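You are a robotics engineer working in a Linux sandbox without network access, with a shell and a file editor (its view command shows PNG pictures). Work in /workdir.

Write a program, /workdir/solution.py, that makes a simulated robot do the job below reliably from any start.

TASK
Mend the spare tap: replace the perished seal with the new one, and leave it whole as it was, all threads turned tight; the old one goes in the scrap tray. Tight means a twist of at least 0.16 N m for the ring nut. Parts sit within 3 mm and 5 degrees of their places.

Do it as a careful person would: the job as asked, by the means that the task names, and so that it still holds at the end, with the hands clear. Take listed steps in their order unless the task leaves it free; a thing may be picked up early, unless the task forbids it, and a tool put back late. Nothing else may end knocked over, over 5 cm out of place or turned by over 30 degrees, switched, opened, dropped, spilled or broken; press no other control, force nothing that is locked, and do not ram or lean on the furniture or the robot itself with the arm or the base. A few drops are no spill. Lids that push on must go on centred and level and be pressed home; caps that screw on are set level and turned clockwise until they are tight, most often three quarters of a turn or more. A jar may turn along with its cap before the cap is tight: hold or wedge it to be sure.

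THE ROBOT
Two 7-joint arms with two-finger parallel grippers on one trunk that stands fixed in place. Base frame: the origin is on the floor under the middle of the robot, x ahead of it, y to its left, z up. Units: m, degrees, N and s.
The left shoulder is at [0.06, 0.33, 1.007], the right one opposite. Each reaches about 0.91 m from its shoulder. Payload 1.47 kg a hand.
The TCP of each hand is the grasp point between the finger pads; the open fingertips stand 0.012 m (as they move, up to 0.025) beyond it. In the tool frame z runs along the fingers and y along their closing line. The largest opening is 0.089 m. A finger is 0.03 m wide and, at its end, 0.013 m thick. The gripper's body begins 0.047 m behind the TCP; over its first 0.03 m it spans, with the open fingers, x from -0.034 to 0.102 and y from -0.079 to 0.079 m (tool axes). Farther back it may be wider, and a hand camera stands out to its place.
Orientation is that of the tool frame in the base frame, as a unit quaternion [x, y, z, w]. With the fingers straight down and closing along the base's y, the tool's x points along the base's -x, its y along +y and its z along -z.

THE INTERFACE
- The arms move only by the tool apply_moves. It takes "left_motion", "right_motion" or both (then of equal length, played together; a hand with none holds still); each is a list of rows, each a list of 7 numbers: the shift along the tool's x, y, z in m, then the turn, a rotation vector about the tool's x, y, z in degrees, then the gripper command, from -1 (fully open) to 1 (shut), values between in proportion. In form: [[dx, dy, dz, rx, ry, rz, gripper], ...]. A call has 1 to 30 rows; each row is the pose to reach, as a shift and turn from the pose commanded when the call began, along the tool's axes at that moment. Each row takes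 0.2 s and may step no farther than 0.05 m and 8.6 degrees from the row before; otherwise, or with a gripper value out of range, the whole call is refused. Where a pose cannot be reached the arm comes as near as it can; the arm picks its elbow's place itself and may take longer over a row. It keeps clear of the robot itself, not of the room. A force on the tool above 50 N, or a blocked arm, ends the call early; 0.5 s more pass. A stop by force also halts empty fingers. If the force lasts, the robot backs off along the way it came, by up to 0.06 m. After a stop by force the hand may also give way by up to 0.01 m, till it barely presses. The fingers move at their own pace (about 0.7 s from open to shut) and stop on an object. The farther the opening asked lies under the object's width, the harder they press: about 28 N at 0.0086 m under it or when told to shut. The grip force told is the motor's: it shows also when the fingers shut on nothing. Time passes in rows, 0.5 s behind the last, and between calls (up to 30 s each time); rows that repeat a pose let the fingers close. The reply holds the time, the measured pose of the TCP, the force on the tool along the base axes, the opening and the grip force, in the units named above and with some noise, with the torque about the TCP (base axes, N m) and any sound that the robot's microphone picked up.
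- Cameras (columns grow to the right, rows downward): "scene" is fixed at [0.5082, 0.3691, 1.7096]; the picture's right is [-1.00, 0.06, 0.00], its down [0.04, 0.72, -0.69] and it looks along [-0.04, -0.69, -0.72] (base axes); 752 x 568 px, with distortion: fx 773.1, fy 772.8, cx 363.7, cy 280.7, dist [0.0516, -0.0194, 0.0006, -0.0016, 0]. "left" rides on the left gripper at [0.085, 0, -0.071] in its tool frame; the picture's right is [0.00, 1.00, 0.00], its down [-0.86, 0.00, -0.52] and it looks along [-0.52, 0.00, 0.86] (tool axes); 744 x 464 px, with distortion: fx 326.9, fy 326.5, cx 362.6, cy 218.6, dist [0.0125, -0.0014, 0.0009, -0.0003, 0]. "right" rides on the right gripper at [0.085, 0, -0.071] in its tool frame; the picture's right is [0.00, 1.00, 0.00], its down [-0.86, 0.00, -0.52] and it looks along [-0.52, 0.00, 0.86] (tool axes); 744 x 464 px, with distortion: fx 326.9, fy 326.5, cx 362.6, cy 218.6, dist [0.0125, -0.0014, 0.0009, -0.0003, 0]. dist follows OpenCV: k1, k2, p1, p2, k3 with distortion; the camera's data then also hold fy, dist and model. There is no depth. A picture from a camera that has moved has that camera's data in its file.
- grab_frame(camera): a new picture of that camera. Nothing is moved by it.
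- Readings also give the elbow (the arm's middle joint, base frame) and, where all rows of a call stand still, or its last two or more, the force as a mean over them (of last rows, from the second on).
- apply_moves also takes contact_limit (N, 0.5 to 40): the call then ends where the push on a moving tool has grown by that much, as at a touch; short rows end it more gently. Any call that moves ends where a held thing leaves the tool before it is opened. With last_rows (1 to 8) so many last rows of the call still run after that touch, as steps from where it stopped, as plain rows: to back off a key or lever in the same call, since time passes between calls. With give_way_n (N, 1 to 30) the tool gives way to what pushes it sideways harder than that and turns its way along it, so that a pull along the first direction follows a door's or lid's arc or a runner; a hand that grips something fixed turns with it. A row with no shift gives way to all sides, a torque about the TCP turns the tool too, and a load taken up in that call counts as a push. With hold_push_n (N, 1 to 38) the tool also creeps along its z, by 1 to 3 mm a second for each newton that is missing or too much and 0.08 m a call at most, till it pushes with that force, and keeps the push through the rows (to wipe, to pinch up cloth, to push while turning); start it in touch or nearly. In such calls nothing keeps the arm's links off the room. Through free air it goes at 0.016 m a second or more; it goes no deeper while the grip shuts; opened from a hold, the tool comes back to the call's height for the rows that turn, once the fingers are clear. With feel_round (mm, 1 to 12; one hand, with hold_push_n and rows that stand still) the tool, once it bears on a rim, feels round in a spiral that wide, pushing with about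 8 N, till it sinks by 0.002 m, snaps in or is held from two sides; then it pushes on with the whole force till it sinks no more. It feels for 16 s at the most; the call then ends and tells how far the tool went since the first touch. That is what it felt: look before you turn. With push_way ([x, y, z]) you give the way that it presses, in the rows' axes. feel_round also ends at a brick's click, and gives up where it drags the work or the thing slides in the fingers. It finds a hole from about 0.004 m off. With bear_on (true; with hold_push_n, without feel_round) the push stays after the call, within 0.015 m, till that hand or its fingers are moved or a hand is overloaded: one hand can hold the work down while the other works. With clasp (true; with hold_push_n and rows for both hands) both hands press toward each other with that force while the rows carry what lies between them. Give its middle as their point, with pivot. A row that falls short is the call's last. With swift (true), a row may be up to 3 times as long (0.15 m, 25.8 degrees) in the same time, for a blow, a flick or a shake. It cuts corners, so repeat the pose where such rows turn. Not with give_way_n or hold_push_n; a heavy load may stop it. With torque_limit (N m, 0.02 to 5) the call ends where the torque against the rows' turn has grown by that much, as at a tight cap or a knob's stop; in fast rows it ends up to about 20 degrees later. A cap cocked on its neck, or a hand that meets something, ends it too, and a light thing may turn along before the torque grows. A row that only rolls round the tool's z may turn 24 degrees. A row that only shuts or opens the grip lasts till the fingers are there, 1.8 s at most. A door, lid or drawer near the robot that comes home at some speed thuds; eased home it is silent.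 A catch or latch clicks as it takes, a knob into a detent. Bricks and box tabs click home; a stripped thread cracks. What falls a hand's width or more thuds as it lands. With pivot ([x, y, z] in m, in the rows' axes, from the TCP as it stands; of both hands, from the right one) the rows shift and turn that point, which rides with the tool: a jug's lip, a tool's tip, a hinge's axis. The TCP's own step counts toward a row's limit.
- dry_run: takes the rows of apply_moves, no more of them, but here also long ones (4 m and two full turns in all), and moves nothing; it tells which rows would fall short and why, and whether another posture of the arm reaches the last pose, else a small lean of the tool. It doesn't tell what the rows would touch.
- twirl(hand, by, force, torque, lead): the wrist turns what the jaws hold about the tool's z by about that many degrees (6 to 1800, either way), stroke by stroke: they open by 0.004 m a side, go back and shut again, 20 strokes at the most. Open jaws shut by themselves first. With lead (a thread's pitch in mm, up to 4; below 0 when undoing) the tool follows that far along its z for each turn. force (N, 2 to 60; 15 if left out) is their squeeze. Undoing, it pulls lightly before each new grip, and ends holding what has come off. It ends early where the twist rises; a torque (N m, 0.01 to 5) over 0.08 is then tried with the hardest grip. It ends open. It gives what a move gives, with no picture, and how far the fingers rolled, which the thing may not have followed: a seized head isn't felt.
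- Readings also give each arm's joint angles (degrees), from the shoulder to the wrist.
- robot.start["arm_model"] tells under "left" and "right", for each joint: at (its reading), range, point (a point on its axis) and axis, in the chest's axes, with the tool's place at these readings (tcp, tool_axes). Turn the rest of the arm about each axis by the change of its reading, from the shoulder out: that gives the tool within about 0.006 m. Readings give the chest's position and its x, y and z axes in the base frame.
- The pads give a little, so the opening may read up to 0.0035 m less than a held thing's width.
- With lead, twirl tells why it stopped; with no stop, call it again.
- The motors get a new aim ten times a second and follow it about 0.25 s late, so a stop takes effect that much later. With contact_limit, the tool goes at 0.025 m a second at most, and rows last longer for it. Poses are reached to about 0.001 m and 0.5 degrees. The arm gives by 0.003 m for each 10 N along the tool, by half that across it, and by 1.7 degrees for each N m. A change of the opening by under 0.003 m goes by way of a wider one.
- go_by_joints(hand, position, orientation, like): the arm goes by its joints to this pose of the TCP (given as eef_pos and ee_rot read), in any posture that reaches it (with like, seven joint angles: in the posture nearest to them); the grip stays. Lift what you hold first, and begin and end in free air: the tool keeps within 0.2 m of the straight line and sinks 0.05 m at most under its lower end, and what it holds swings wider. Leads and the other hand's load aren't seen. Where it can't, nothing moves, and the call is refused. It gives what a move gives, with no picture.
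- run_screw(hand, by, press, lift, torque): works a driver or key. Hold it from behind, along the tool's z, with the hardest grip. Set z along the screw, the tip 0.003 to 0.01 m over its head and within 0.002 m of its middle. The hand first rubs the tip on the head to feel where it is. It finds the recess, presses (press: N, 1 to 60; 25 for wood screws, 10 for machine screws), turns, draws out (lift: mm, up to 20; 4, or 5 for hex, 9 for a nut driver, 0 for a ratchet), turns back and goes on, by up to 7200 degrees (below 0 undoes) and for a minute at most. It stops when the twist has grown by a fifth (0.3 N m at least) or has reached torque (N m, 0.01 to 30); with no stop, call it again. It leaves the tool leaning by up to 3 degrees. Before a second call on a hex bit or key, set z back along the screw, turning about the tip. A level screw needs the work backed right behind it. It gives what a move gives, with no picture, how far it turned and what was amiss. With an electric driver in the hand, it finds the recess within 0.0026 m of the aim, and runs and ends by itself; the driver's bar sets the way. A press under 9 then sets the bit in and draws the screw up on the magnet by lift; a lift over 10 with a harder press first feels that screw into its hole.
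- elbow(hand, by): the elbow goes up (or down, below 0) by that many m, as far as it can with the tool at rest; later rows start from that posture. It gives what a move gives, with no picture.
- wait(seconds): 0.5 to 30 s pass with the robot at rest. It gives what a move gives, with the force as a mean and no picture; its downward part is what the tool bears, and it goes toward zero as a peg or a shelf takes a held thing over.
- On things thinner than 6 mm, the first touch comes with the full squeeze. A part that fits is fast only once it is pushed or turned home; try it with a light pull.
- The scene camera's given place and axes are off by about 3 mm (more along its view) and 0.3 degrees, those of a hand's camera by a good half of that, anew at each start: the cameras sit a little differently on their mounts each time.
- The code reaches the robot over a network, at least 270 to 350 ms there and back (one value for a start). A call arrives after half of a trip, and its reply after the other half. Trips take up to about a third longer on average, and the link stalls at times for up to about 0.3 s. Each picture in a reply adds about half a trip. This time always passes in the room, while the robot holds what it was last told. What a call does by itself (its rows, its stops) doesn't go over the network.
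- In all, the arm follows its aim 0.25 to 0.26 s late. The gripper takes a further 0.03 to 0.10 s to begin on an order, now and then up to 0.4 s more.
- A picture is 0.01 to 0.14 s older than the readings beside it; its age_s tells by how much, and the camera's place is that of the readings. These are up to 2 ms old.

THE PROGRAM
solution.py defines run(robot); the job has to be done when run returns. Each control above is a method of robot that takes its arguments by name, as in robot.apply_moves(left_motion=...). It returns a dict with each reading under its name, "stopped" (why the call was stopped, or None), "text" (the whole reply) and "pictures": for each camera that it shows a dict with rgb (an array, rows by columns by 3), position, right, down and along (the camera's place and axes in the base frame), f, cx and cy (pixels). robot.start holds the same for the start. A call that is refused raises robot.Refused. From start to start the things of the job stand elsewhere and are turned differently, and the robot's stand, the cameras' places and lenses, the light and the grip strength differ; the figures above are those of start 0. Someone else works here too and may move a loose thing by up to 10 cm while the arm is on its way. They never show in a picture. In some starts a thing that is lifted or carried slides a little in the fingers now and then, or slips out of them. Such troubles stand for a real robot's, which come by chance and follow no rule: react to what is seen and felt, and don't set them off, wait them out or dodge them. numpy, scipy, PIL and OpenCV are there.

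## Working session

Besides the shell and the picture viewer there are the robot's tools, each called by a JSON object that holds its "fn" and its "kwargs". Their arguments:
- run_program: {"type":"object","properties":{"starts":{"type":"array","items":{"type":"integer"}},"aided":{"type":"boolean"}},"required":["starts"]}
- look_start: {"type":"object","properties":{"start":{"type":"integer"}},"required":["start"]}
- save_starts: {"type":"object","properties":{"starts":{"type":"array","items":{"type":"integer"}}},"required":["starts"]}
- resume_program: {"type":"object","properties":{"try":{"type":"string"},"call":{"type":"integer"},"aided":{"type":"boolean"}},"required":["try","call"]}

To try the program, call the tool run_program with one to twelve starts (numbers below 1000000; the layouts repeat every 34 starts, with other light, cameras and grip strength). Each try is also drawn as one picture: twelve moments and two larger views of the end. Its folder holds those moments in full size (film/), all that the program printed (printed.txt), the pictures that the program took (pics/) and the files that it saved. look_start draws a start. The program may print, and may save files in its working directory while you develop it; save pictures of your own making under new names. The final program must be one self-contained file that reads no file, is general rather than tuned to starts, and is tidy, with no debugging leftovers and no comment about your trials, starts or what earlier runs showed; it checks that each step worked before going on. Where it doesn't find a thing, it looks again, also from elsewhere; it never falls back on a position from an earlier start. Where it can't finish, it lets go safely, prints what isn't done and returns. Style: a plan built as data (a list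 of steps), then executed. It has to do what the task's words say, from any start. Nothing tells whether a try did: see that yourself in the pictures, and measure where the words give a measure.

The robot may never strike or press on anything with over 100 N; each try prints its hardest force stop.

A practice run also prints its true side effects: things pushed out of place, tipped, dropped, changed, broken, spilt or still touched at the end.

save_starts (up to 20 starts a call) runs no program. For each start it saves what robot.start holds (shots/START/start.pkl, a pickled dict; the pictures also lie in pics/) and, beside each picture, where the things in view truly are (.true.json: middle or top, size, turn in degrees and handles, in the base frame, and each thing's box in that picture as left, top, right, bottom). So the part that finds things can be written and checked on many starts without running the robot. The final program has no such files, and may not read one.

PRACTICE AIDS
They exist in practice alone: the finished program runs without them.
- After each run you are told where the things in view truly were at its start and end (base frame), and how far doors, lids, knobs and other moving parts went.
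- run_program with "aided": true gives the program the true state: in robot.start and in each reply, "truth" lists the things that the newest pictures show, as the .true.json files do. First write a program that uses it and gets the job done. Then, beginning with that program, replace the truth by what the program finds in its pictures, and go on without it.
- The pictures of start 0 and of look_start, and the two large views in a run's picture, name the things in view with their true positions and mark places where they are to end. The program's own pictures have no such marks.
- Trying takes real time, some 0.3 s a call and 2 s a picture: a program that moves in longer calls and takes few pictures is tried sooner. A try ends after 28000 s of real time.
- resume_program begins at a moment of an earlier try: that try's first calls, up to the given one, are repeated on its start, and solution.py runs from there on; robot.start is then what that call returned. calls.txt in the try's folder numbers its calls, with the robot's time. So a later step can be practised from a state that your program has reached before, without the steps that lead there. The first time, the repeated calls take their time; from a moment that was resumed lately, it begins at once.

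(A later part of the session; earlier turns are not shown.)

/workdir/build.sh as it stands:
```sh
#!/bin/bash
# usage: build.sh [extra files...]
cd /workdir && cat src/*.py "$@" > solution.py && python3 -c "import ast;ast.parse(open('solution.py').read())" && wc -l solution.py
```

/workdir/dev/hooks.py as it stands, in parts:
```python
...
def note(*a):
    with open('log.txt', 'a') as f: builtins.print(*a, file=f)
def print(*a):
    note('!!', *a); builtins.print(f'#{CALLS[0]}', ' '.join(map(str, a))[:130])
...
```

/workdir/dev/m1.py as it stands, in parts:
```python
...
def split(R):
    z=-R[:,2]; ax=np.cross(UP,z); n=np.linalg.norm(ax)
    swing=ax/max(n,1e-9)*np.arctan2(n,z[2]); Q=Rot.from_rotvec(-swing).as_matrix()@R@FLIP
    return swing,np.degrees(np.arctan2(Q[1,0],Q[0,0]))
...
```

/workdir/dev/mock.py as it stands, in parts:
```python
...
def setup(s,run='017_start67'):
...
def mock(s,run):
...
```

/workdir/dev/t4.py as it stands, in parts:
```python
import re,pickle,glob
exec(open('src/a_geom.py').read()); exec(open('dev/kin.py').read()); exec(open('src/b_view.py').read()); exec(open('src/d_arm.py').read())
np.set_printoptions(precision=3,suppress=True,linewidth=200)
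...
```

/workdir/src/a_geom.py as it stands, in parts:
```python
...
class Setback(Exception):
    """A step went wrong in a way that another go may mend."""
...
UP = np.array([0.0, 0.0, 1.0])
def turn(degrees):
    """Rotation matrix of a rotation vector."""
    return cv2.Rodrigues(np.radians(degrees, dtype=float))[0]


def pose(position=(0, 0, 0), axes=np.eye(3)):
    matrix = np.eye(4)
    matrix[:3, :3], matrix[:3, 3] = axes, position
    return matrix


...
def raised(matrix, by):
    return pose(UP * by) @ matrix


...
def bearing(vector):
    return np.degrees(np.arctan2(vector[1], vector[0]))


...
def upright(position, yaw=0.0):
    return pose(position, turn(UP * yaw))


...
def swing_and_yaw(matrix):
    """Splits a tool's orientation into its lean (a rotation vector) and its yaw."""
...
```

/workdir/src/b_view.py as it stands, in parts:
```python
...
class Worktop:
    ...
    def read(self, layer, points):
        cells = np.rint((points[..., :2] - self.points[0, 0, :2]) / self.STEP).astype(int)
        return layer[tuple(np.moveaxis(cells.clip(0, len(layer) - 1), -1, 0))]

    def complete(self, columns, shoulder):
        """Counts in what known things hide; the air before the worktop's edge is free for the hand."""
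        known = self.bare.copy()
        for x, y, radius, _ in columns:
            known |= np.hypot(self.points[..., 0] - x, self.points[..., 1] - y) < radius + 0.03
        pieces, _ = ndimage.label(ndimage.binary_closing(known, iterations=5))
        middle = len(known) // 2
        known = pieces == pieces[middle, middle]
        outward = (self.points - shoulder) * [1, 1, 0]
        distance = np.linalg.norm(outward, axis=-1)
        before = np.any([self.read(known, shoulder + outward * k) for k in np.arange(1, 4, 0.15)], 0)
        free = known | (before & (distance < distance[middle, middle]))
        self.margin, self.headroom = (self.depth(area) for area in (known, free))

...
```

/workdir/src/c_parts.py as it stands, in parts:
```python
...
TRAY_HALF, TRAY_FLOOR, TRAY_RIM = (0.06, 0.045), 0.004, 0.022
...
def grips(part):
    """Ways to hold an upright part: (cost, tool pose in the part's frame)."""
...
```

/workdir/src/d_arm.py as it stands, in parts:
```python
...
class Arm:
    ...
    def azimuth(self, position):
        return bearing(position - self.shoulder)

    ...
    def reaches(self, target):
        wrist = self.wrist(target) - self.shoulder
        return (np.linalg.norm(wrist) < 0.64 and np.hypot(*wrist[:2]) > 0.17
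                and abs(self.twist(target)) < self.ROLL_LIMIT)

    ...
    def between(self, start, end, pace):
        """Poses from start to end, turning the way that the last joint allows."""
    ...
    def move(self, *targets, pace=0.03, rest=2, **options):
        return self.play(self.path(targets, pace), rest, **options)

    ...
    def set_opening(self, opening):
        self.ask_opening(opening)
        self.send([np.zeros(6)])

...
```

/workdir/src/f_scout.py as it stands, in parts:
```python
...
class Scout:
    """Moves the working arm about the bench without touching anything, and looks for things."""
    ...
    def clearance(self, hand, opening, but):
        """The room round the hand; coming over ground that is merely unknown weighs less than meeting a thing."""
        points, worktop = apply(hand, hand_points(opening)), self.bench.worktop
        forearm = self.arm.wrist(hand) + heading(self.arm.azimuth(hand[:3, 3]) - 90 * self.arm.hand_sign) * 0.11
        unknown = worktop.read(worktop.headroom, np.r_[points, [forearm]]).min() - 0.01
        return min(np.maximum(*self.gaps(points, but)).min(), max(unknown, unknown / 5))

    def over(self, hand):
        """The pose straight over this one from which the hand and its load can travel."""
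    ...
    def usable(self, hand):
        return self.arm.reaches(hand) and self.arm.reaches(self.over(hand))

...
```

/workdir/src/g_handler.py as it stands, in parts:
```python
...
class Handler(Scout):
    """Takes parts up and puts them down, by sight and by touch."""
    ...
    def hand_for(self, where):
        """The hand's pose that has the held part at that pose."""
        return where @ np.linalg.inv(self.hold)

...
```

```bash
cd /workdir; cat src/h_job.py; cat dev/hooks.py; cat dev/mock.py; cat dev/lg.sh
```

```text
# ---------------------------------------------------------------- the job

class Job(Handler):
    """The steps of the repair. Each checks its own result, and can be begun again after a setback."""

    # ahead of the tap, to its left and over it (m); the hand's twist and lean (degrees)
    VIEWPOINTS = [(-0.05, -0.19, 0.28, 0, 28), (-0.05, 0, 0.28, 0, 28), (-0.03, 0.14, 0.28, 0, 28),
                  (-0.03, 0, 0.24, -90, 0), (-0.03, 0, 0.24, 90, 0), (-0.03, 0, 0.24, 160, 0)]

    def __init__(self, robot):
        super().__init__(robot)
        self.first_views = [View(picture) for picture in robot.start["pictures"].values()]

    def find_tap(self):
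        """Roughly where the tap's stand is; if the first pictures do not show it, both hands look round."""
        for twist in 90, 0, -90, None:
            stand = find_stand(self.first_views)
            if stand is not None or twist is None:
                break
            for arm in self.arms:
                arm.move(tool(arm.aim[:3, 3], arm.azimuth(arm.aim[:3, 3]) + twist, 20), rest=3)
                self.first_views.append(arm.look())
        if stand is None:
            raise Setback("the tap is nowhere to be seen")
        return stand

    def survey(self):
        """Takes the nearer arm for the work, and with its camera takes stock of the bench."""
        stand, bench = self.find_tap(), self.bench
        arm, idle = sorted(self.arms, key=lambda arm: np.linalg.norm(arm.shoulder - stand))
        rests = [idle.shoulder + heading(idle.azimuth(idle.aim[:3, 3]) - idle.hand_sign * by) * 0.28 for by in range(0, 120, 5)]
        rest = next((each for each in rests if np.linalg.norm((each - stand)[:2]) > 0.47), rests[-1])
        idle.move(tool(np.r_[rest[:2], idle.aim[2, 3]], idle.azimuth(rest) + idle.twist(idle.aim)), pace=0.04, rest=0)
        self.arm, views, azimuth = arm, [], arm.azimuth(stand)
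        arm.unfold(tool(arm.shoulder * [1, 1, 0] + heading(azimuth) * 0.40 + UP * (stand[2] + 0.33), azimuth, 12))
        for ahead, left, height, twist, lean in self.VIEWPOINTS:
            position = stand + heading(azimuth) * ahead + heading(azimuth + 90) * left + UP * height
            target = arm.drawn_in(tool(position, arm.azimuth(position) + twist + 20 * self.wary * (twist < 100), lean))
            arm.glide(target, pace=0.04, rest=3)
            views.append(arm.look())
        arm.mount, level = calibrate(views, stand)
        bench.take_stock(views, np.r_[stand[:2], level])
        bench.worktop.complete(bench.columns(), arm.shoulder)
        for thing in bench.tray, bench.parts["new seal"]:
            if thing.pose is None:
                self.hunt(thing)
                bench.worktop.complete(bench.columns(), arm.shoulder)
        self.keep_berth()

    def pick(self, part):
        """Gets a part into the fingers and clear of everything, from wherever it is."""
        if self.held is not part:
            self.grip(part)
            if part.name == "ring nut" and self.bench.on_post(part):
                self.unscrew(part)
            self.lift(part)
        self.measure_hold()

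    def fetch(self, part):
        """Picks a part up in a proper grip, standing it up first if need be."""
        for _ in range(5):
            self.pick(part)
            if not self.makeshift:
                return
            self.put_aside(part)
        raise Setback(f"the {part.name} will not stand upright")

    def take_off(self, part):
        self.pick(part)
        self.put_aside(part)

    def scrap(self, part):
        tray = self.bench.tray
        if self.held is None and self.bench.in_tray(part):
            self.face(tray.middle, part, leans=(10, 25, 40))
            self.locate(tray)
        else:
            self.fetch(part)
            self.set_down(self.arrive(tray, lambda: self.choose_drop(part)))
            part.pose = upright(np.r_[part.middle[:2], self.bench.axis[2] + TRAY_FLOOR])
        self.locate(part)
        if not self.bench.in_tray(part):
            raise Setback(f"the {part.name} is not in the tray")

    def put_on(self, part):
        """The new seal is let go below the thread and slides the last bit, as the palm would meet the spindle."""
        sits = part.seat + THREAD_LENGTH * (part.name == "ring nut")
        self.fetch(part)
        self.arm.snapped = False
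        self.thread_on(part, POST_TOP - 0.026 if part.name == "new seal" else sits)
        if part.snaps:
            self.press_home(part)
        self.release()
        part.pose = raised(self.bench.seat(part), sits - part.seat)
        self.inspect(part)
        if not self.bench.seated(part):
            raise Setback(f"the {part.name} is not down on its seat")

    def tighten(self, nut):
        if self.wary and self.held is None:
            self.locate(nut)
        if self.held or not self.bench.seated(nut):
            self.put_on(nut)
        self.grip(nut)
        tight = any(self.screw_on(nut) for _ in range(12))
        self.release()
        nut.pose = self.bench.seat(nut)
        self.inspect(nut)
        if self.bench.height(nut) > nut.seat + 0.0045:
            self.take_off(nut)
            raise Setback("the ring nut does not run down its thread")
        if not tight:
            raise Setback("the ring nut does not come tight")

    def straighten(self, part):
        """Swings the spout or the handle back to where it pointed, should it have turned."""
        for _ in range(3):
            views = self.look_twice(part.middle, part)
            if not (views and self.bench.sight_heading(views, part)):
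                raise Setback(f"the {part.name} is hard to make out")
            off = wrap(bearing(part.pose[:3, 0]) - part.yaw)
            note("   heading off", off)
            if abs(off) < 2.5:
                return
            self.grip(part)
            offs = np.linspace(off, 0, int(abs(off) / 4) + 2)[1:]
            self.arm.move(*(self.hand_for(self.bench.seat(part) @ upright(0, each)) for each in offs), contact_limit=12)
            self.release()
        raise Setback(f"the {part.name} does not stay straight")

    def stand_back(self):
        azimuth = self.arm.azimuth(self.bench.axis)
        self.travel(tool(self.arm.shoulder * [1, 1, 0] + heading(azimuth) * 0.33 + UP * (self.bench.axis[2] + 0.32), azimuth))

    def recover(self):
        """Gets the hand clear, with its part if that is still in the fingers and comes along."""
        if self.bench.worktop is None:
            return
        self.makeshift |= len(self.failures) % 3 == 0      # time for a fresh grip
        if self.held and not self.gripping:
            self.held.pose, self.held = self.arm.measured @ self.hold, None
        if self.held is None:
            self.arm.set_opening(self.width + 0.014)
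            self.arm.move(self.arm.drawn_in(self.over(self.arm.aim)), pace=0.02)
        elif self.arm.slide(self.arm.drawn_in(self.over(self.arm.aim)), 10):
            self.release()

    def give_up(self):
        """Puts down what the hand holds and takes the hand away."""
        if self.held and len(self.failures) < 3:
            self.put_aside(self.held)
        if self.held:
            self.arm.feel(raised(self.arm.aim, -0.01 - self.bench.height(self.held)), 2.5)
            self.release()
        if self.bench.worktop is not None:
            self.stand_back()


PLAN = [
    ("look the bench over", Job.survey),
    ("take the handle off", Job.take_off, "handle"),
    ("take the shroud off", Job.take_off, "shroud"),
    ("undo the ring nut", Job.take_off, "ring nut"),
    ("take the slip ring off", Job.take_off, "slip ring"),
    ("take the spout off", Job.take_off, "spout"),
    ("put the old seal in the scrap tray", Job.scrap, "old seal"),
    ("fit the new seal", Job.put_on, "new seal"),
    ("put the spout back", Job.put_on, "spout"),
    ("put the slip ring back", Job.put_on, "slip ring"),
    ("put the ring nut back", Job.put_on, "ring nut"),
    ("turn the ring nut tight", Job.tighten, "ring nut"),
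    ("see that the spout points as before", Job.straighten, "spout"),
    ("put the shroud back", Job.put_on, "shroud"),
    ("put the handle back", Job.put_on, "handle"),
    ("see that the handle points as before", Job.straighten, "handle"),
    ("see that the old seal is still in the tray", Job.scrap, "old seal"),
    ("take the hand away", Job.stand_back),
]
GOES = 7


def carry_out(robot, job, words, step, *names):
    """Whether a step got done, at the first go or a later one."""
    job.failures = []
    while len(job.failures) < GOES:
        note("STEP", words, len(job.failures))
        try:
            if job.wary or step is Job.give_up:
                job.recover()
            step(job, *(job.bench.parts[name] for name in names))
            return True
        except (Setback, robot.Refused) as trouble:
            print(f"Setback ({words}): {trouble}")
            job.failures.append(job.choice)
    return False


def run(robot):
    job = Job(robot)
    for index, step in enumerate(PLAN):
        if not carry_out(robot, job, *step):
            carry_out(robot, job, "let go safely", Job.give_up)
            print("Not done:", "; ".join(words for words, *_ in PLAN[index:]))
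            return
    print("The tap is mended.")


# ---- dev hooks
import pickle, time, builtins
np.set_printoptions(precision=4, suppress=True, linewidth=220)
TRUE = {'handle': 'tap handle', 'shroud': 'tap shroud', 'ring nut': 'ring nut', 'slip ring': 'slip ring', 'spout': 'swivel spout', 'old seal': 'perished seal', 'new seal': 'new seal', 'scrap tray': 'scrap tray'}
OFF = {'handle': [.034, 0, .0165], 'spout': [.0635, 0, .033], 'scrap tray': [0, 0, .011]}
THINGS, SHOTS, CALLS, JOB, AXIS = {}, [], [0], [None], []
def note(*a):
    with open('log.txt', 'a') as f: builtins.print(*a, file=f)
def print(*a):
    note('!!', *a); builtins.print(f'#{CALLS[0]}', ' '.join(map(str, a))[:130])
def true_err(thing, P):
    t = THINGS.get(TRUE.get(thing.name))
    if not t: return None, None
    return (apply(P, np.array(OFF.get(thing.name, [0, 0, thing.bulk[0][3] / 2]))) - t['centre']) * 1000, t.get('tilt')
def note_sighting(thing, s):
    if s is None: return note('   sight', thing.name, None)
    e, tilt = true_err(thing, s.pose)
    note('   sight', thing.name, s.pose[:3, 3], f't{tilt_of(s.pose):.0f} y{bearing(s.pose[:3, 0]):.1f}', np.round([s.edges, s.colour, s.visible, s.merit], 2), *([] if e is None else ['err', e.round(1), f'T{tilt}']))
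def note_post(b, shift, s):
    e = (b.axis + shift)[:2] - AXIS if AXIS else np.zeros(2)
    note('   post', (shift[:2] * 1000).round(1), np.round([s.edges, s.colour, s.visible], 2), 'err', (e * 1000).round(1))
def note_hold(job, view):
    slide = six_of(job.hold @ np.linalg.inv(job.first_hold)); d = (job.hold - job.first_hold)[:3, 3] * 1000
    note('   hold', job.held.name, d.round(1), slide[3:].round(1), job.makeshift)
def note_aim(job, hand):
    note('   aim', ((job.arm.measured - hand)[:3, 3] * 1000).round(1))
class Proxy:
    def __init__(s, robot): s._r = robot; s.start = robot.start; s.Refused = robot.Refused
    def __getattr__(s, name):
        def call(**kw):
            r = getattr(s._r, name)(**kw); CALLS[0] += 1; j = JOB[0]
            if name == 'grab_frame':
                THINGS.clear(); THINGS.update({t['name']: t for t in r.get('truth', [])})
                if not AXIS and 'perished seal' in THINGS: AXIS[:] = THINGS['perished seal']['centre'][:2]
                h = kw['camera']
                SHOTS.append(dict(hand=pose(r[h + '_eef_pos'], Rotation.from_quat(r[h + '_ee_rot']).as_matrix()) if h + '_eef_pos' in r else None, call=CALLS[0], camera=kw['camera'], truth=dict(THINGS), mount=j.arm.mount, nominal=j.arm.camera, op=j.arm.opening, held=j.held and j.held.name, hold=j.hold,
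                                  poses={t.name: t.pose for t in j.bench.things()}, yaws={n: p.yaw for n, p in j.bench.parts.items()}))
                pickle.dump(SHOTS, open('shots.pkl', 'wb')); note(CALLS[0], 'pic', len(SHOTS) - 1)
            elif name != 'dry_run':
                h = kw.get('hand') or ('left' if 'left_motion' in kw else 'right'); rows = kw.get(h + '_motion', [])
                M = pose(r[h + '_eef_pos'], Rotation.from_quat(r[h + '_ee_rot']).as_matrix()); sw, yaw = swing_and_yaw(M)
                extra = [l[:70] for l in r['text'].split('\n') if not l.startswith(('left_', 'right_', 'chest', 'clock', 'left joints', 'right joints', 'stops so far'))]
                note(CALLS[0], f"[{r['clock']:.0f}]", len(rows), ''.join(k[0] for k in kw if not k.endswith('motion')), M[:3, 3], f'y{yaw:.0f} l{np.linalg.norm(sw):.0f}', 'F', np.round(r.get(h + '_mean force', r[h + '_force']), 1), 'T', r[h + '_torque'][2], 'op', r[h + '_opening'], 'q', np.round(r[h + '_joint angles']).astype(int)[[1, 2, 6]], *extra)
            return r
        return call
_init = Job.__init__
def _dev_init(self, robot): _init(self, robot); JOB[0] = self
Job.__init__ = _dev_init
_run = run
def run(robot):
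    try: _run(Proxy(robot))
    except SystemExit: print('exit')
    except Exception as e:
        import traceback; note(traceback.format_exc()); print('CRASH', repr(e)[:150])
"""planner test: the real Job with a fake arm and no perception, on a real worktop map moved to each layout"""
import sys,json,pickle,time,glob
exec(open('/workdir/dev/off.py').read()); VERBOSE[0]=False
def note_sighting(*a): pass
class R:
    Refused=KeyError
    def __init__(s,st): s.start=st
def layout(s):
    th={}
    for c in ['scene','left','right']:
        for t in json.load(open(f'/workdir/shots/{s}/pics/000_{c}.true.json'))['things']: th[t['name']]=t
    return th
def real_map(run):
    import os; f=f'/tmp/map_{run}.npy'
    if not os.path.exists(f): np.save(f,bench_at(shots(run),8,True).worktop.margin>0)
    return np.load(f)
class Fake(Arm):
    def send(s,rows,**o):
        j=s.job; a=s.aim; s.calls+=1
        for r in rows:
            h=a@nudge(np.array(r))
            if 'contact_limit' in o and j.held and h[2,3]<a[2,3]:
                P=h@j.hold; near=np.hypot(*(P[:2,3]-j.bench.axis[:2]))<.02
                floor=.9+j.held.seat+THREAD_LENGTH*(j.held.name=='ring nut') if near else .9+P[2,3]-apply(P,j.held.shape.faces)[...,2].min()
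                if P[2,3]<floor-.0005: s.aim=raised(h,floor-P[2,3]); s.snapped=True; return True
            s.aim=h; s.rows+=1; s.q=s.follow(s.q,h); L=s.linkage(s.q); e=s.hand_sign*(s.shoulder-L[2][3])[1]
            if e>s.eo[0]: s.eo=(round(float(e),3),s.step)
            if (s.q<s.model['range'][:,0]).any() or (s.q>s.model['range'][:,1]).any(): s.lim.add((str(s.step),int(np.argmax(np.maximum(s.model['range'][:,0]-s.q,s.q-s.model['range'][:,1])))+1))
            if j.bench.worktop is None: continue
            wall=((L[2][3:]-j.bench.axis)@s.right).max()
            if wall>s.wall[0]: s.wall=(round(float(wall),3),s.step)
            if not s.reaches(h): s.far+=1
            c=np.maximum(*j.gaps(apply(h,hand_points(j.width if j.held else round(j.width+.014,3))),j.held or s.target)).min()
            if c<s.worst[0]: s.worst=(round(float(c),3),s.step)
        return False
    def set_opening(s,o): s.op=o
    def reading(s,n): return s.q if n=='joint angles' else Arm.reading(s,n)
    def change_posture(s,t,like): s.q=np.array(like); s.aim=t; s.tucks+=1
    def look(s):
        v=type('V',(),{})(); v.hand=s.aim; v.pose=s.aim@s.camera; v.opening=s.opening; return v
    opening=property(lambda s:s.job.width if s.op==0 else s.op)
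    measured=property(lambda s:s.aim if hasattr(s,'aim') else Arm.measured.fget(s))
def setup(s,run='017_start67'):
    st=pickle.load(open(f'/workdir/shots/{s}/start.pkl','rb')); th=layout(s); j=Job(R(st)); b=j.bench
    T=np.r_[th['perished seal']['centre'][:2],.9]; rot=45 if T[1]>0 else 0
    j.arm=a=Fake(R(st),'left' if rot else 'right'); a.job=j; a.rows=a.far=a.calls=0; a.worst=(1,''); a.wall=(0,''); a.op=.089; a.right=heading(rot-90)
    a.tucks=0; a.eo=(0,''); a.lim=set(); a.step='survey'; a.target=None; azimuth=a.azimuth(T)
    src=open('/workdir/src/h_job.py').read(); import textwrap
    exec(textwrap.dedent(src[src.index('        arm.unfold('):src.index('        arm.mount, level')]),dict(globals(),arm=a,stand=T,azimuth=azimuth,views=[],self=j))
    b.tap.pose=upright(T,90+rot); b.tray.pose=upright(np.r_[th['scrap']['top'][:2],.9],th['scrap']['yaw'])
    b.parts['spout'].yaw=90+rot; b.parts['handle'].yaw=180+rot
    for p in b.parts.values(): p.pose=b.seat(p)
    b.parts['new seal'].pose=upright(np.r_[th['new seal']['centre'][:2],.9])
    w=b.worktop=Worktop.__new__(Worktop); w.points=grid(T,.5,.002); w.bare=real_map('017_start58' if rot else run); w.complete(b.columns(),a.shoulder)
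    b.sight_post=lambda *x:None; b.in_fingers=lambda *x:False; b.confirm=lambda *x:True; b.sight_heading=lambda *x:True
    j.unscrew=lambda p:None; j.screw_on=lambda p:True
    return j,a,b,th
def mock(s,run):
    j,a,b,th=setup(s,run); log=[]; best=j.best
    def logged(options,but,*x):
        o=best(options,but,*x)
        if o.room<.006: log.append((a.step[0][:4],but and but.name,round(o.room*1000) if o.hands else None))
        return o
    j.best=logged; t0=time.time(); snap=None
    j.keep_berth()
    for words,step,*n in PLAN[1:]:
        a.step=(step.__name__,n); a.target=b.parts[n[0]] if n else None
        try: step(j,*(b.parts[x] for x in n))
        except Setback as e: print('  FAIL',a.step,repr(e)); break
        if words=='take the spout off': snap=draw_map(b)
    print(s,'rows',a.rows,'far',a.far,'tucks',a.tucks,'elbow',a.eo[0],'wall',a.wall,a.lim or '','worst',a.worst if a.worst[0]<.003 else '','t %.1f'%(time.time()-t0),log,flush=True)
    return cv2.resize((draw_map(b) if snap is None else snap)[100:380,100:500],None,fx=.7,fy=.7,interpolation=cv2.INTER_AREA)
if __name__=='__main__':
    ss=[int(x) for x in sys.argv[1:]] or range(34)
    sheet([mock(s,['017_start100','017_start67'][s%2]) for s in ss],6,f'/tmp/m{ss[0]}.png')
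#!/bin/bash
# lg.sh run from to
awk -v a=$2 -v b=$3 '/^[0-9]+ /{n=$1} n>=a && n<=b' /workdir/runs/$1/log.txt | sed -E 's/ q \[[^]]*\]//; s/\([a-z]+ hand\): //; s/the force on the tool chang.*/F/; s/stopped in row/stop/; s/ T -?[0-9.]+ op/ op/; s/ +/ /g; s/\[ /[/g; s/ \]/]/g' | cut -c1-${4:-135}
```

```bash
cd /workdir; export OMP_NUM_THREADS=1 OPENBLAS_NUM_THREADS=1; cat dev/off.py; cat > /tmp/t24.py <<'E'
import sys
sys.argv=['x']
exec(open('/workdir/dev/mock.py').read().split("if __name__")[0])
j,a,b,th=setup(24)
print('tray',b.tray.pose[:3,3],bearing(b.tray.pose[:3,0]),'tap',b.axis,'shoulder',a.shoulder,'az',a.azimuth(b.tray.pose[:3,3]),np.linalg.norm((b.tray.pose[:3,3]-a.shoulder)[:2]))
print('new seal',b.parts['new seal'].pose[:3,3])
for n in ['handle','shroud','ring nut','slip ring','spout']: b.parts[n].pose=None
p=b.parts['old seal']
for cost,g in grips(p):
    yaw=swing_and_yaw(g)[1]; lean=np.linalg.norm(swing_and_yaw(g)[0])
    if abs(yaw)>1: continue
    j.held=p; j.hold=np.linalg.inv(g); j.width=p.width
    middle=b.tray.pose[:3,3]+UP*TRAY_FLOOR
    print('grip lean',lean)
    for dip in (0,10,20,30,40):
        row=[]
        for yw in range(0,360,15):
            across=j.hand_for(upright(0,yw))[:3,1]
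            stand=pose(middle+UP*p.width/2*np.sin(np.radians(dip)),turn(-across*dip)@turn(UP*yw))
            h=j.hand_for(stand)
            row.append('%3d'%round(1000*j.clearance(h,p.width+.014,p)) if j.usable(h) else ' r ' if a.reaches(h) else ' . ')
        print(dip,' '.join(row))
E
python3 /tmp/t24.py
```

```text
"""offline helpers for runs made with the new hooks"""
exec(open('/workdir/dev/vz.py').read())
import time
VERBOSE=[True]
def note(*a): VERBOSE[0] and print(*a)
def note_sighting(t,s): s is not None and note('  sight',t.name,s.pose[:3,3],round(tilt_of(s.pose)),round(bearing(s.pose[:3,0]),1),np.round([s.edges,s.colour,s.visible,s.merit],2))
def note_post(b,shift,s): note('  post',shift*1e3,s.edges)
def note_hold(*a): pass
def note_aim(*a): pass
def view_at(S,i):
    v=view_of(S[i],S[6]['mount']); v.opening=S[i]['op']; return v
def bench_at(S,i,worktop=False):
    b=Bench(); s=S[i]
    for t in b.tap,b.tray,*b.parts.values(): t.pose=s['poses'].get(t.name)
    for n,y in s['yaws'].items(): b.parts[n].yaw=y
    if worktop:
        b0=bench_at(S,6); b.worktop=Worktop([view_at(S,k) for k in range(6)],b0.axis); b.worktop.complete(b0.columns(),np.array([.06,.33 if s['camera']=='left' else -.33,1.007]))
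    return b
def draw_map(b):
    w=b.worktop; T=w.points[250,250]
    im=np.repeat((w.bare*50+(w.margin>0)*40+(w.headroom>0)*40).astype(np.uint8)[...,None],3,2).copy()
    for x,y,r,t in b.columns(): cv2.circle(im,(int((y-T[1]+.5)/.002),int((x-T[0]+.5)/.002)),int(r/.002),(255,255,0),1)
    return im[::-1,::-1]
import re, functools
@functools.lru_cache(None)
def bias(run):
    S=shots(run); A=[];Y=[]; last=None
    for l in open(f'/workdir/runs/{run}/log.txt').read().split('\n'):
        m=re.match(r'\d+ \[\d+\] \d+ \w* \[([^\]]*)\]',l)
        if m: last=np.array(m[1].split(),float)
        m=re.match(r'\d+ pic (\d+)',l)
        if m:
            s=S[int(m[1])]; v=Lazy(s,np.eye(4),s['nominal']); A.append(np.c_[v.hand[:3,:3],np.eye(3)]); Y.append(v.given[:3,3]-last)
    x=np.linalg.lstsq(np.vstack(A),np.hstack(Y),rcond=None)[0]; return x[:3],x[3:]
def view_fixed(run,S,i):
    """a view of an older run, in the frame of the readings"""
    C,b=bias(run); v=view_at(S,i); v.given=pose(-b)@v.given; v.pose=pose(-b)@v.pose; N=S[i]['nominal'].copy(); N[:3,3]=C; v.hand=v.given@np.linalg.inv(N); return v
tray [0.704 0.201 0.9  ] -26.999999999999993 tap [0.53  0.304 0.9  ] shoulder [0.0601 0.3298 1.0071] az -11.311643664161364 0.6566556555760408
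new seal [0.581 0.156 0.9  ]
grip lean 0.0
0  -4  -4  -4  -4  -4  -4  -4  -4  -4  -4  -4  .   .   -4  -4  -4  -4  -4  -4  -4  -4  -4  -4  -4
10  .   .   .   r   r   -4  -4  -4  -4  -4  -4  .   .   -4  -4  -4  -4  -4  -4  r   r   .   .   . 
20  .   .   .   .   r   -4  -4  -4  -4  -4  -4  .   .   -4  -4  -3  -4  -4  r   .   .   .   .   . 
30  .   .   .   .   .   r   -4  -4  -4  -4  -4  .   .   -4  -4  -4  -4  -6  .   .   .   .   .   . 
40  .   .   .   .   .   r   -1  -1  -3  -3  -3  .   .   -2  -1   0  -1  -7  .   .   .   .   .   . 
grip lean 14.999999999999998
0  -4  -4  -4  -4  -4  -4  r   r   .   .   .   .   .   .   .   .   r   -4  -4  -4  -4  -4  -4  -4
10  -4  -4  -4  -4  -4  -4  -4  -4  r   r   r   .   .   r   r   r   -4  -4  -4  -4  -4  -4  -4  -4
20  r   r   r   r   r   -4  -4  -4  -4  -4  -4  .   .   -4  -4  -4  -4  -4  -4  r   r   r   r   r 
30  .   .   .   .   r   -4  -4  -4  -4  -4  -4  .   .   -4  -4  -4  -4  -4  r   .   .   .   .   . 
40  .   .   .   .   .   r   -3  -3  -4  -4  -4  .   .   -3  -4  -3  -3  -5  r   .   .   .   .   . 
grip lean 29.999999999999996
0  -4  -4  -4  -4  -4  -4  r   .   .   .   .   .   .   .   .   .   .   -4  -4  -4  -4  -4  -4  -4
10  -4  -4  -4  -4  -4  -4  r   .   .   .   .   .   .   .   .   .   r   -4  -4  -4  -4  -4  -4  -4
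20  -4  -4  -4  -4  -4  -4  -4  r   r   r   .   .   .   .   r   r   r   -4  -4  -4  -4  -4  -4  -4
30  r   r   r   r   -3  -3  -3  -3  -3  -3  -4  .   .   -3  -3  -3  -3  -3  -3  -3  r   r   r   r 
40  .   .   .   .   r   -4  -4  -4  -4  -4  -4  .   .   -4  -4  -4  -4  -4  r   r   .   .   .   . 
grip lean 55.0
0  -4  -3  -4  -4  -4  -8  .   .   .   .   .   .   .   .   .   .   .   r   -4  -4  -4 -14  -8 -12
10  -4  -3  -3  -4  -3  -7  .   .   .   .   .   .   .   .   .   .   .   r   -4  -3  -4  -6  -4  -4
20  -4  -4  -4  -4  -4  -6  .   .   .   .   .   .   .   .   .   .   .   r   -4  -4  -4  -4  -4  -4
30  -4  -4  -4  -4  -4  -4  r   .   .   .   .   .   .   .   .   .   .   -4  -4  -4  -4  -4  -4  -4
40  -4  -4  -4  -4  -4  -4  r   r   .   .   .   .   .   .   .   .   r   -4  -4  -4  -4  -4  -4  -4
```

```bash
cd /workdir; export OMP_NUM_THREADS=1 OPENBLAS_NUM_THREADS=1; python3 - <<'E'
import re
p='src/b_view.py'; s=open(p).read()
s=s.replace('''        known = self.bare.copy()
        for x, y, radius, _ in columns:
            known |= np.hypot(self.points[..., 0] - x, self.points[..., 1] - y) < radius + 0.03
        pieces, _ = ndimage.label(ndimage.binary_closing(known, iterations=5))
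''','''        hid = np.zeros_like(self.bare)
        for x, y, radius, _ in columns:
            hid |= np.hypot(self.points[..., 0] - x, self.points[..., 1] - y) < radius + 0.03
        pieces, _ = ndimage.label(ndimage.binary_closing(self.bare | ndimage.binary_fill_holes(hid), iterations=5))
        middle = len(pieces) // 2
''').replace("        middle = len(known) // 2\n","")
open(p,'w').write(s)
E
sed -n '/def complete/,/def depth/p' src/b_view.py; python3 /tmp/t24.py
```

```text
    def complete(self, columns, shoulder):
        """Counts in what known things hide; the air before the worktop's edge is free for the hand."""
        hid = np.zeros_like(self.bare)
        for x, y, radius, _ in columns:
            hid |= np.hypot(self.points[..., 0] - x, self.points[..., 1] - y) < radius + 0.03
        pieces, _ = ndimage.label(ndimage.binary_closing(self.bare | ndimage.binary_fill_holes(hid), iterations=5))
        middle = len(pieces) // 2
        known = pieces == pieces[middle, middle]
        outward = (self.points - shoulder) * [1, 1, 0]
        distance = np.linalg.norm(outward, axis=-1)
        before = np.any([self.read(known, shoulder + outward * k) for k in np.arange(1, 4, 0.15)], 0)
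        free = known | (before & (distance < distance[middle, middle]))
        self.margin, self.headroom = (self.depth(area) for area in (known, free))

    def depth(self, area):
tray [0.704 0.201 0.9  ] -26.999999999999993 tap [0.53  0.304 0.9  ] shoulder [0.0601 0.3298 1.0071] az -11.311643664161364 0.6566556555760408
new seal [0.581 0.156 0.9  ]
grip lean 0.0
0  -3  -2   5  10  12  10   8   1  -3  -3  -3  .   .   -2   5  10  12  10   8   1  -3  -3  -3  -3
10  .   .   .   r   r    9   5   0  -4  -3  -4  .   .   -2   3   8  11   9  -1  r   r   .   .   . 
20  .   .   .   .   r    9   3   0  -3  -3  -3  .   .   -2   2   8  11  -2  r   .   .   .   .   . 
30  .   .   .   .   .   r    2  -1  -3  -3  -4  .   .   -2   2   7   1  -6  .   .   .   .   .   . 
40  .   .   .   .   .   r    1  -1  -3  -3  -3  .   .   -2   1   6  -1  -7  .   .   .   .   .   . 
grip lean 14.999999999999998
0  -3  -2  -1   7  11   9  r   r   .   .   .   .   .   .   .   .   r    9   2  -4  -4  -3  -4  -4
10  -3  -2  -2   6  11   8   1  -2  r   r   r   .   .   r   r   r   11   8   1  -2  -3  -3  -3  -3
20  r   r   r   r   r    8   0  -2  -3  -3  -3  .   .   -2  -3   4  11   8  -1  r   r   r   r   r 
30  .   .   .   .   r    6   0  -2  -4  -2  -3  .   .   -3  -3   3  11  -1  r   .   .   .   .   . 
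40  .   .   .   .   .   r   -1  -2  -3  -2  -2  .   .   -2  -3   3   3  -5  r   .   .   .   .   . 
grip lean 29.999999999999996
0  -3  -2   0   6   6  -4  r   .   .   .   .   .   .   .   .   .   .    8   1   0  -2  -3  -3  -4
10  -2  -2   0   4  11   0  r   .   .   .   .   .   .   .   .   .   r    7   0  -1  -1  -1  -3  -3
20  -1  -1   0   2  11   5   0  r   r   r   .   .   .   .   r   r   r    5   0  -1  -2  -2  -3  -2
30  r   r   r   r   10   4  -1  -1  -1  -1  -1  .   .   -1  -1   1  10   4  -1  -1  r   r   r   r 
40  .   .   .   .   r    4  -2  -2  -1  -2  -2  .   .   -2  -1   1   9   4  r   r   .   .   .   . 
grip lean 55.0
0  -2  -2   0   3  -1  -8  .   .   .   .   .   .   .   .   .   .   .   r    0  -1  -2 -14  -8 -12
10  -1   2   4   9   0  -7  .   .   .   .   .   .   .   .   .   .   .   r    2   4   0  -6  -2  -3
20   0   1   6   8   3  -6  .   .   .   .   .   .   .   .   .   .   .   r    6   2   1  -2  -2  -1
30   0   3   5   7  11  -2  r   .   .   .   .   .   .   .   .   .   .    9   6   3   0  -1  -2  -1
40   1   3   4   6   9   8  r   r   .   .   .   .   .   .   .   .   r    8   6   4   2   0   0   0
```

```bash
cd /workdir; cat > dev/faults.py <<'E'


# ---- dev: induced troubles
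import os
try: START = int(os.getcwd().rsplit('start', 1)[1].split('/')[0])
except Exception: START = -1
AIM = {139: {'handle': 2}, 142: {'shroud': 2}}
DROP = {}
exec(open('/workdir/dev/faultlist.py').read())
_line_up = Handler.line_up
def _bad_line_up(self, part, height):
    hand = _line_up(self, part, height)
    if len(self.failures) < AIM.get(START, {}).get(part.name, 0):
        hand = pose([0.0021, -0.0021, 0]) @ hand; note('INDUCED aim'); self.arm.move(self.over(hand))
    return hand
Handler.line_up = _bad_line_up
_travel, SEEN = Scout.travel, {}
def _bad_travel(self, target):
    if self.held:
        n = SEEN[self.held.name] = SEEN.get(self.held.name, 0) + 1
        share = DROP.get(START, {}).get((self.held.name, n))
        if share is not None:
            path = [self.arm.aim, *self.arm.between(self.arm.aim, target, 0.01)]; mid = path[int(share * (len(path) - 1))]
            _travel(self, raised(mid, max(0, self.over(mid)[2, 3] - mid[2, 3])))
            note('INDUCED drop'); self.arm.set_opening(self.width + 0.012); self.arm.set_opening(0)
            raise Setback('the held thing left the tool (induced)')
    _travel(self, target)
Scout.travel = _bad_travel
E
echo "" > dev/faultlist.py; ./build.sh dev/hooks.py dev/faults.py
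```

```text
1788 solution.py
```

{"fn": "run_program", "kwargs": {"starts": [139,142,160], "aided": true}}

```text
start 139: the program ran to its end; ended at 881 s after 359 calls; force stops 0; side effects: none; picture: runs/019_start139/film.png
truly, at the start (base frame, m): new seal middle [0.62, -0.102, 0.904], turned 44.0 degrees; swivel spout middle [0.49, -0.046, 1.0], turned -90.0 degrees; slip ring middle [0.49, -0.109, 1.014], turned -90.0 degrees; tap shroud middle [0.49, -0.11, 1.036], turned -90.0 degrees; tap handle middle [0.456, -0.11, 1.07], turned -90.0 degrees; perished seal middle [0.49, -0.11, 0.964], turned -90.0 degrees; scrap top [0.516, -0.247, 0.904], turned -93.0 degrees
truly, at the end (base frame, m): new seal middle [0.49, -0.11, 0.964], turned 22.0 degrees; swivel spout middle [0.489, -0.046, 1.0], turned -89.0 degrees; slip ring middle [0.49, -0.11, 1.014], turned -74.0 degrees; tap shroud middle [0.49, -0.11, 1.036], turned -105.0 degrees; tap handle middle [0.456, -0.11, 1.07], turned -90.0 degrees; perished seal middle [0.517, -0.247, 0.908], turned -120.0 degrees; scrap top [0.517, -0.248, 0.904], turned -93.0 degrees; scrap tray middle [0.517, -0.248, 0.911], turned -93.0 degrees
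truly, parts that move: kettle switch turns from 0 (shut) to 14 (open) degrees: 0 at the start, 0 to 0 on the way, 0 at the end; kettle lid turns from 0 (shut) to 82 (open) degrees: -0 at the start, -0 to -0 on the way, -0 at the end; kitchen scale tare button slides from 0 (shut) to 2 (open) mm: -0 at the start, -0 to -0 on the way, -0 at the end; middle cupboard drawer slides from 0 (shut) to 473 (open) mm: 0 at the start, 0 to 0 on the way, 0 at the end; left pan cupboard door turns from 0 (shut) to 108 (open) degrees: 0 at the start, 0 to 0 on the way, 0 at the end
#305 Setback (put the handle back): the handle catches on the post
#314 Setback (put the handle back): stopped in row 2 (right hand): it sank and bears again, or is held from two sides; the commanded po
#322 Setback (put the handle back): stopped in row 2 (right hand): it sank and bears again, or is held from two sides; the commanded po
#359 The tap is mended.

start 142: the program ran to its end; ended at 860 s after 340 calls; force stops 0; side effects: none; picture: runs/019_start142/film.png
truly, at the start (base frame, m): new seal middle [0.452, -0.111, 0.904], turned 80.0 degrees; swivel spout middle [0.54, -0.096, 1.0], turned -90.0 degrees; slip ring middle [0.54, -0.159, 1.014], turned -90.0 degrees; tap shroud middle [0.54, -0.16, 1.036], turned -90.0 degrees; tap handle middle [0.506, -0.16, 1.07], turned -90.0 degrees; perished seal middle [0.54, -0.16, 0.964], turned -90.0 degrees; scrap top [0.553, -0.416, 0.904], turned 117.0 degrees
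truly, at the end (base frame, m): new seal middle [0.54, -0.16, 0.964], turned -49.0 degrees; swivel spout middle [0.541, -0.097, 1.0], turned -91.0 degrees; slip ring middle [0.54, -0.16, 1.014], turned 101.0 degrees; tap shroud middle [0.54, -0.16, 1.036], turned -75.0 degrees; tap handle middle [0.506, -0.16, 1.07], turned -89.0 degrees; perished seal middle [0.549, -0.417, 0.908], turned -88.0 degrees; scrap top [0.553, -0.416, 0.904], turned 117.0 degrees; scrap tray middle [0.553, -0.416, 0.911], turned 117.0 degrees
truly, parts that move: kettle switch turns from 0 (shut) to 14 (open) degrees: 0 at the start, 0 to 0 on the way, 0 at the end; kettle lid turns from 0 (shut) to 82 (open) degrees: -0 at the start, -0 to -0 on the way, -0 at the end; kitchen scale tare button slides from 0 (shut) to 2 (open) mm: -0 at the start, -0 to -0 on the way, -0 at the end; left pan cupboard door turns from 0 (shut) to 108 (open) degrees: 0 at the start, 0 to 0 on the way, 0 at the end; middle cupboard drawer slides from 0 (shut) to 473 (open) mm: 0 at the start, 0 to 0 on the way, 0 at the end
#184 Setback (put the slip ring back): the fingers missed the slip ring
#340 The tap is mended.

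start 160: the program ran to its end; ended at 802 s after 330 calls; force stops 0; side effects: none; picture: runs/019_start160/film.png
truly, at the start (base frame, m): new seal middle [0.581, 0.156, 0.904], turned 8.0 degrees; swivel spout middle [0.485, 0.349, 1.0], turned -45.0 degrees; slip ring middle [0.53, 0.305, 1.014], turned -45.0 degrees; tap shroud middle [0.53, 0.304, 1.036], turned -45.0 degrees; tap handle middle [0.506, 0.28, 1.07], turned -45.0 degrees; perished seal middle [0.53, 0.304, 0.964], turned -45.0 degrees; scrap top [0.704, 0.201, 0.904], turned -27.0 degrees
truly, at the end (base frame, m): new seal middle [0.53, 0.305, 0.964], turned 23.0 degrees; swivel spout middle [0.484, 0.349, 1.001], turned -44.0 degrees; slip ring middle [0.53, 0.304, 1.014], turned -29.0 degrees; tap shroud middle [0.53, 0.304, 1.036], turned -45.0 degrees; tap handle middle [0.506, 0.28, 1.07], turned -45.0 degrees; perished seal middle [0.703, 0.2, 0.908], turned 0.0 degrees; scrap top [0.705, 0.201, 0.904], turned -27.0 degrees
truly, parts that move: kettle lid turns from 0 (shut) to 82 (open) degrees: -0 at the start, -0 to -0 on the way, -0 at the end; kettle switch turns from 0 (shut) to 14 (open) degrees: 0 at the start, 0 to 0 on the way, 0 at the end; kitchen scale tare button slides from 0 (shut) to 2 (open) mm: -0 at the start, -0 to -0 on the way, -0 at the end; left pan cupboard door turns from 0 (shut) to 108 (open) degrees: 0 at the start, 0 to 0 on the way, 0 at the end; middle cupboard drawer slides from 0 (shut) to 473 (open) mm: 0 at the start, 0 to 0 on the way, 0 at the end; right pan cupboard door turns from 0 (shut) to 108 (open) degrees: 0 at the start, 0 to 0 on the way, 0 at the end
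#308 Setback (put the handle back): the handle catches on the post
#330 The tap is mended.
```

```bash
cd /workdir; dev/lg.sh 019_start139 296 336 210; echo; dev/lg.sh 019_start160 296 322 170
```

```text
296 [740] 1 [0.6251 -0.1925 0.9269] y-90 l0 F [-0.1 -0.1 0.4] op 0.0381
297 [743] 8 [0.6253 -0.1916 1.0056] y-90 l0 F [-0.1 0. -0.6] op 0.0381
298 pic 50
 sight handle [0.6248 -0.1908 0.9791] t0 y-90.0 [0.44 0.89 1. 0.79] err [-0.2 0.2 -0.4] T0
 hold handle [0.4 0.5 -0.7] [0. -0. -0.3] False
299 [750] 23 [0.5434 -0.1759 1.1001] y68 l0 F [-0.4 -0.1 0.] op 0.0381
300 [754] 17 [0.4875 -0.1663 1.1014] y179 l1 F [0.1 -0.2 -0.6] op 0.0381
301 pic 51
 sight handle [0.4884 -0.1662 1.0748] t0 y179.2 [0.39 0.78 1. 0.71] err [0.4 0.3 0.1] T0
 hold handle [0.3 0.2 -0.6] [0. -0. 0.1] False
 post [0.1 0.5] [0.43 0.89 0.48] err [-0.1 0.2]
302 [758] 5 [0.4867 -0.1098 1.1027] y180 l1 F [-0.2 0.4 -1.] op 0.0381
INDUCED aim
303 [760] 3 [0.4903 -0.1126 1.1025] y-180 l0 F [-0. 0.1 -0.3] op 0.0381
 aim [-0.9 -0.5 22.9]
304 [761] 9 c [0.4906 -0.1113 1.0929] y-180 l0 F [0. 0.5 -0.4] op 0.0381 stop 5 F
305 [763] 7 c [0.4908 -0.1113 1.0929] y-180 l0 F [-2.6 0. 0.2] op 0.0381 stop 2 F
 aim [-0.4 0.8 13.3]
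!! Setback (put the handle back): the handle catches on the post
STEP put the handle back 1
306 [765] 5 c [0.4913 -0.1122 1.1021] y-180 l0 F [0.1 0. -0.7] op 0.0381
307 pic 52
 sight handle [0.4921 -0.112 1.0755] t0 y-179.9 [0.39 0.77 1. 0.7] err [0.1 0.9 0.] T0
 hold handle [0.3 0.2 -0.6] [-0. -0. 0.] False
308 [768] 7 [0.4901 -0.1637 1.1021] y-180 l0 F [-0. 0. -0.6] op 0.0381
309 pic 53
 sight handle [0.491 -0.1633 1.0755] t0 y-179.6 [0.38 0.77 1. 0.69] err [-0.1 0.5 -0.] T0
 hold handle [0.3 0.4 -0.6] [-0. -0. -0.3] False
 post [-0.8 -0.] [0.41 0.87 0.46] err [-0.9 0.1]
310 [772] 5 [0.4878 -0.1097 1.1025] y180 l0 F [-0.1 0.3 -0.6] op 0.0381
INDUCED aim
311 [774] 3 [0.4901 -0.1121 1.1021] y180 l0 F [0.4 0. -0.7] op 0.0381
 aim [-0.2 0.3 22.5]
312 [775] 9 c [0.49 -0.1114 1.0928] y180 l0 F [0.4 2.8 0.4] op 0.0381 stop 5 F
313 [777] 7 c [0.4904 -0.1116 1.0929] y180 l0 F [-0.2 2.4 0.6] op 0.0381 stop 3 F
314 [784] 2 hfp [0.4894 -0.11 1.0796] y179 l1 F [-0.9 1.8 5.5] op 0.0381 the right tool went since the first touch: [-0.0013, 0.0016, -0.0131] heard: snap stop 2 it sank and bears again, or is held fro
!! Setback (put the handle back): stop 2 it sank and bears again, or is held from two sides; the commanded pose is now the measured one
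STEP put the handle back 2
315 [786] 8 c [0.4896 -0.1097 1.1018] y179 l1 F [0. 0.1 -0.5] op 0.0381 heard: pop
316 pic 54
 sight handle [0.4909 -0.1097 1.0753] t1 y179.1 [0.39 0.71 1. 0.67] err [0.8 -0.1 -0.4] T0
 hold handle [0. 0.2 -0.7] [-0. -0. 0.1] False
317 [790] 7 [0.4881 -0.1641 1.1029] y-180 l0 F [0. -0.3 -0.7] op 0.0381
318 pic 55
 sight handle [0.4892 -0.1641 1.0766] t0 y-180.0 [0.36 0.76 1. 0.66] err [0.2 1. 0.1] T0
 hold handle [0.1 0.2 -0.9] [0. -0. 0.1] False
 post [-0.4 -0.1] [0.43 0.85 0.45] err [-1.3 0.1]
319 [794] 5 [0.4871 -0.1101 1.1024] y-180 l0 F [-0.2 0.2 -0.7] op 0.0381
 aim [-0.5 -0. 23.1]
320 [795] 9 c [0.4878 -0.1099 1.0937] y-180 l0 F [0.7 0.7 -0.6] op 0.0381 stop 4 F
321 [797] 7 c [0.488 -0.1099 1.0928] y-180 l0 F [1.1 -1.1 -0.1] op 0.0381 stop 3 F
322 [800] 2 hfp [0.4894 -0.1099 1.0795] y180 l1 F [1.9 -0.7 3.8] op 0.0381 the right tool went since the first touch: [0.0008, -0.0004, -0.0124] heard: snap stop 2 it sank and bears again, or is held fro
!! Setback (put the handle back): stop 2 it sank and bears again, or is held from two sides; the commanded pose is now the measured one
STEP put the handle back 3
323 [803] 8 c [0.4893 -0.1101 1.1038] y180 l1 F [-0.2 0.2 -0.6] op 0.0381 heard: pop
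324 pic 56
 sight handle [0.4906 -0.11 1.0774] t1 y179.8 [0.4 0.75 1. 0.7] err [0.5 0.3 -0.4] T0
 hold handle [0. 0.3 -0.8] [0. 0. 0.] True
325 [810] 17 [0.6076 -0.1472 1.0419] y90 l0 F [0.2 0. -0.8] op 0.0381
326 [812] 5 [0.6067 -0.1466 0.944] y90 l0 F [0.5 0.1 -0.2] op 0.0381
327 [814] 9 c [0.6071 -0.1461 0.9266] y90 l0 F [-0.2 0.5 0.8] op 0.0381 stop 7 F
328 [815] 1 [0.6071 -0.1461 0.9266] y90 l0 F [-0.1 -0.2 0.] op 0.0522
329 [817] 5 [0.6068 -0.1467 0.9613] y90 l0 F [-0.2 0.1 0.4] op 0.0522
330 [819] 7 [0.6071 -0.1464 1.0412] y90 l0 F [0.1 -0. 0.3] op 0.0522
331 pic 57
 sight handle [0.6072 -0.1472 0.8998] t0 y90.1 [0.65 0.97 1. 1.04] err [0.1 -0.2 -0.7] T0
332 [822] 4 [0.6073 -0.1466 1.0421] y90 l0 F [-0.2 -0. -0.3] op 0.056
333 pic 58
 sight handle [0.6071 -0.1469 0.8997] t0 y90.2 [0.63 0.98 1. 1.03] err [-0. 0.1 -0.9] T0
334 [824] 4 [0.6073 -0.1466 1.0422] y90 l0 F [0. -0.2 0.] op 0.056
335 [826] 3 [0.6087 -0.1473 0.9725] y90 l0 F [0.7 0.6 -1.3] op 0.056
336 [830] 14 c [0.6071 -0.147 0.9275] y90 l0 F [0.3 0.1 0.] op 0.056

296 [733] 11 [0.585 0.4789 1.0008] y-30 l0 F [-0.2 0.2 0.1] op 0.0557
297 pic 49
 sight handle [0.5846 0.4812 0.8991] t0 y-30.7 [0.71 0.97 1. 1.09] err [-1.2 -0.1 -1.4] T0
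298 [735] 4 [0.5847 0.4805 1.002] y-30 l0 F [-0.1 -0. 0.] op 0.0557
299 [736] 2 [0.5848 0.4798 0.9729] y-31 l0 F [0.4 0.3 0.4] op 0.0557
300 [740] 14 c [0.5844 0.4815 0.9268] y-31 l0 F [0.1 0. -0.1] op 0.0557
301 [742] 1 [0.5844 0.4815 0.927] y-31 l0 F [-0.2 -0. 0.1] op 0.038
302 [744] 8 [0.5851 0.4818 1.0057] y-31 l0 F [0.1 -0. -0.2] op 0.038
303 pic 50
 sight handle [0.5854 0.4811 0.9788] t0 y-29.9 [0.51 0.88 1. 0.87] err [-0.1 0.1 0.2] T0
 hold handle [0.4 0.4 -1.] [-0. 0. -0.7] False
304 [750] 19 [0.4932 0.3433 1.1028] y-135 l0 F [0.1 -0.2 -0.5] op 0.038
305 pic 51
 sight handle [0.492 0.3428 1.0756] t0 y-131.4 [0.43 0.84 1. 0.77] err [-0.5 0.2 1.1] T3
 hold handle [0.9 0.4 -0.7] [-0. -0. -4.] False
 post [0.3 1.1] [0.48 0.99 0.29] err [0.1 0.8]
306 [754] 5 [0.5312 0.3077 1.1038] y-139 l0 F [0. -0.2 -0.6] op 0.038
 aim [-0.1 2.4 24.]
307 [756] 9 c [0.5314 0.3059 1.0939] y-139 l0 F [-1.1 -0.3 -0.4] op 0.038 stop 4 F
308 [757] 7 c [0.5312 0.3056 1.0936] y-139 l0 F [-0.6 -0.1 -0.6] op 0.038 stop 2 F
 aim [-0.1 0.3 13.8]
!! Setback (put the handle back): the handle catches on the post
STEP put the handle back 1
309 [759] 5 c [0.5308 0.3066 1.1029] y-139 l0 F [0. -0.2 -0.7] op 0.038
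310 pic 52
 sight handle [0.5296 0.3061 1.0757] t0 y-135.0 [0.42 0.83 1. 0.75] err [-0.4 0.1 1.1] T3
 hold handle [0.9 0.4 -0.7] [0. -0. -4.] False
311 [763] 7 [0.4954 0.3461 1.1033] y-139 l0 F [0.2 0. -0.7] op 0.038
312 pic 53
 sight handle [0.4942 0.3457 1.0761] t0 y-135.0 [0.43 0.8 1. 0.75] err [0.1 -0.4 1.6] T3
 hold handle [0.9 0.5 -0.7] [0. -0. -4.] False
 post [-0. -0.4] [0.48 0.98 0.31] err [0.1 0.4]
313 [766] 5 [0.5315 0.303 1.1038] y-139 l0 F [0.2 -0.2 -0.8] op 0.038
 aim [0.2 -1.9 24.]
314 [768] 9 c [0.5314 0.3036 1.0934] y-139 l0 F [-0.4 0.1 -0.1] op 0.038 stop 5 F
315 [770] 7 c [0.5309 0.3045 1.0927] y-139 l0 F [0.1 -0.4 -1.2] op 0.038 stop 3 F
316 [772] 7 c [0.5308 0.3045 1.08] y-139 l0 F [1.1 1.1 -0.2] op 0.038 heard: snap stop 6 F
 aim [-0.5 -0.4 0.2]
317 [774] 5 [0.5308 0.3046 1.08] y-139 l0 F [1.2 -0.4 4.3] op 0.038
318 [775] 3 [0.5308 0.3046 1.08] y-139 l0 F [0.4 1. 2.9] op 0.038
319 [776] 1 [0.5306 0.3047 1.0788] y-139 l0 F [-0.2 -0.2 0.7] op 0.0519
320 [778] 4 [0.5304 0.3049 1.1186] y-139 l0 F [-0.3 0.1 -0.1] op 0.0519
321 pic 54
 sight handle [0.5298 0.3044 1.0541] t0 y-134.8 [0.54 0.8 1. 0.86] err [-0.2 0.3 0.6] T0
STEP see that the handle points as before 0
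322 [784] 21 [0.4891 0.2856 1.1605] y0 l0 F [-0.2 -0.2 0.5] op 0.0519
```

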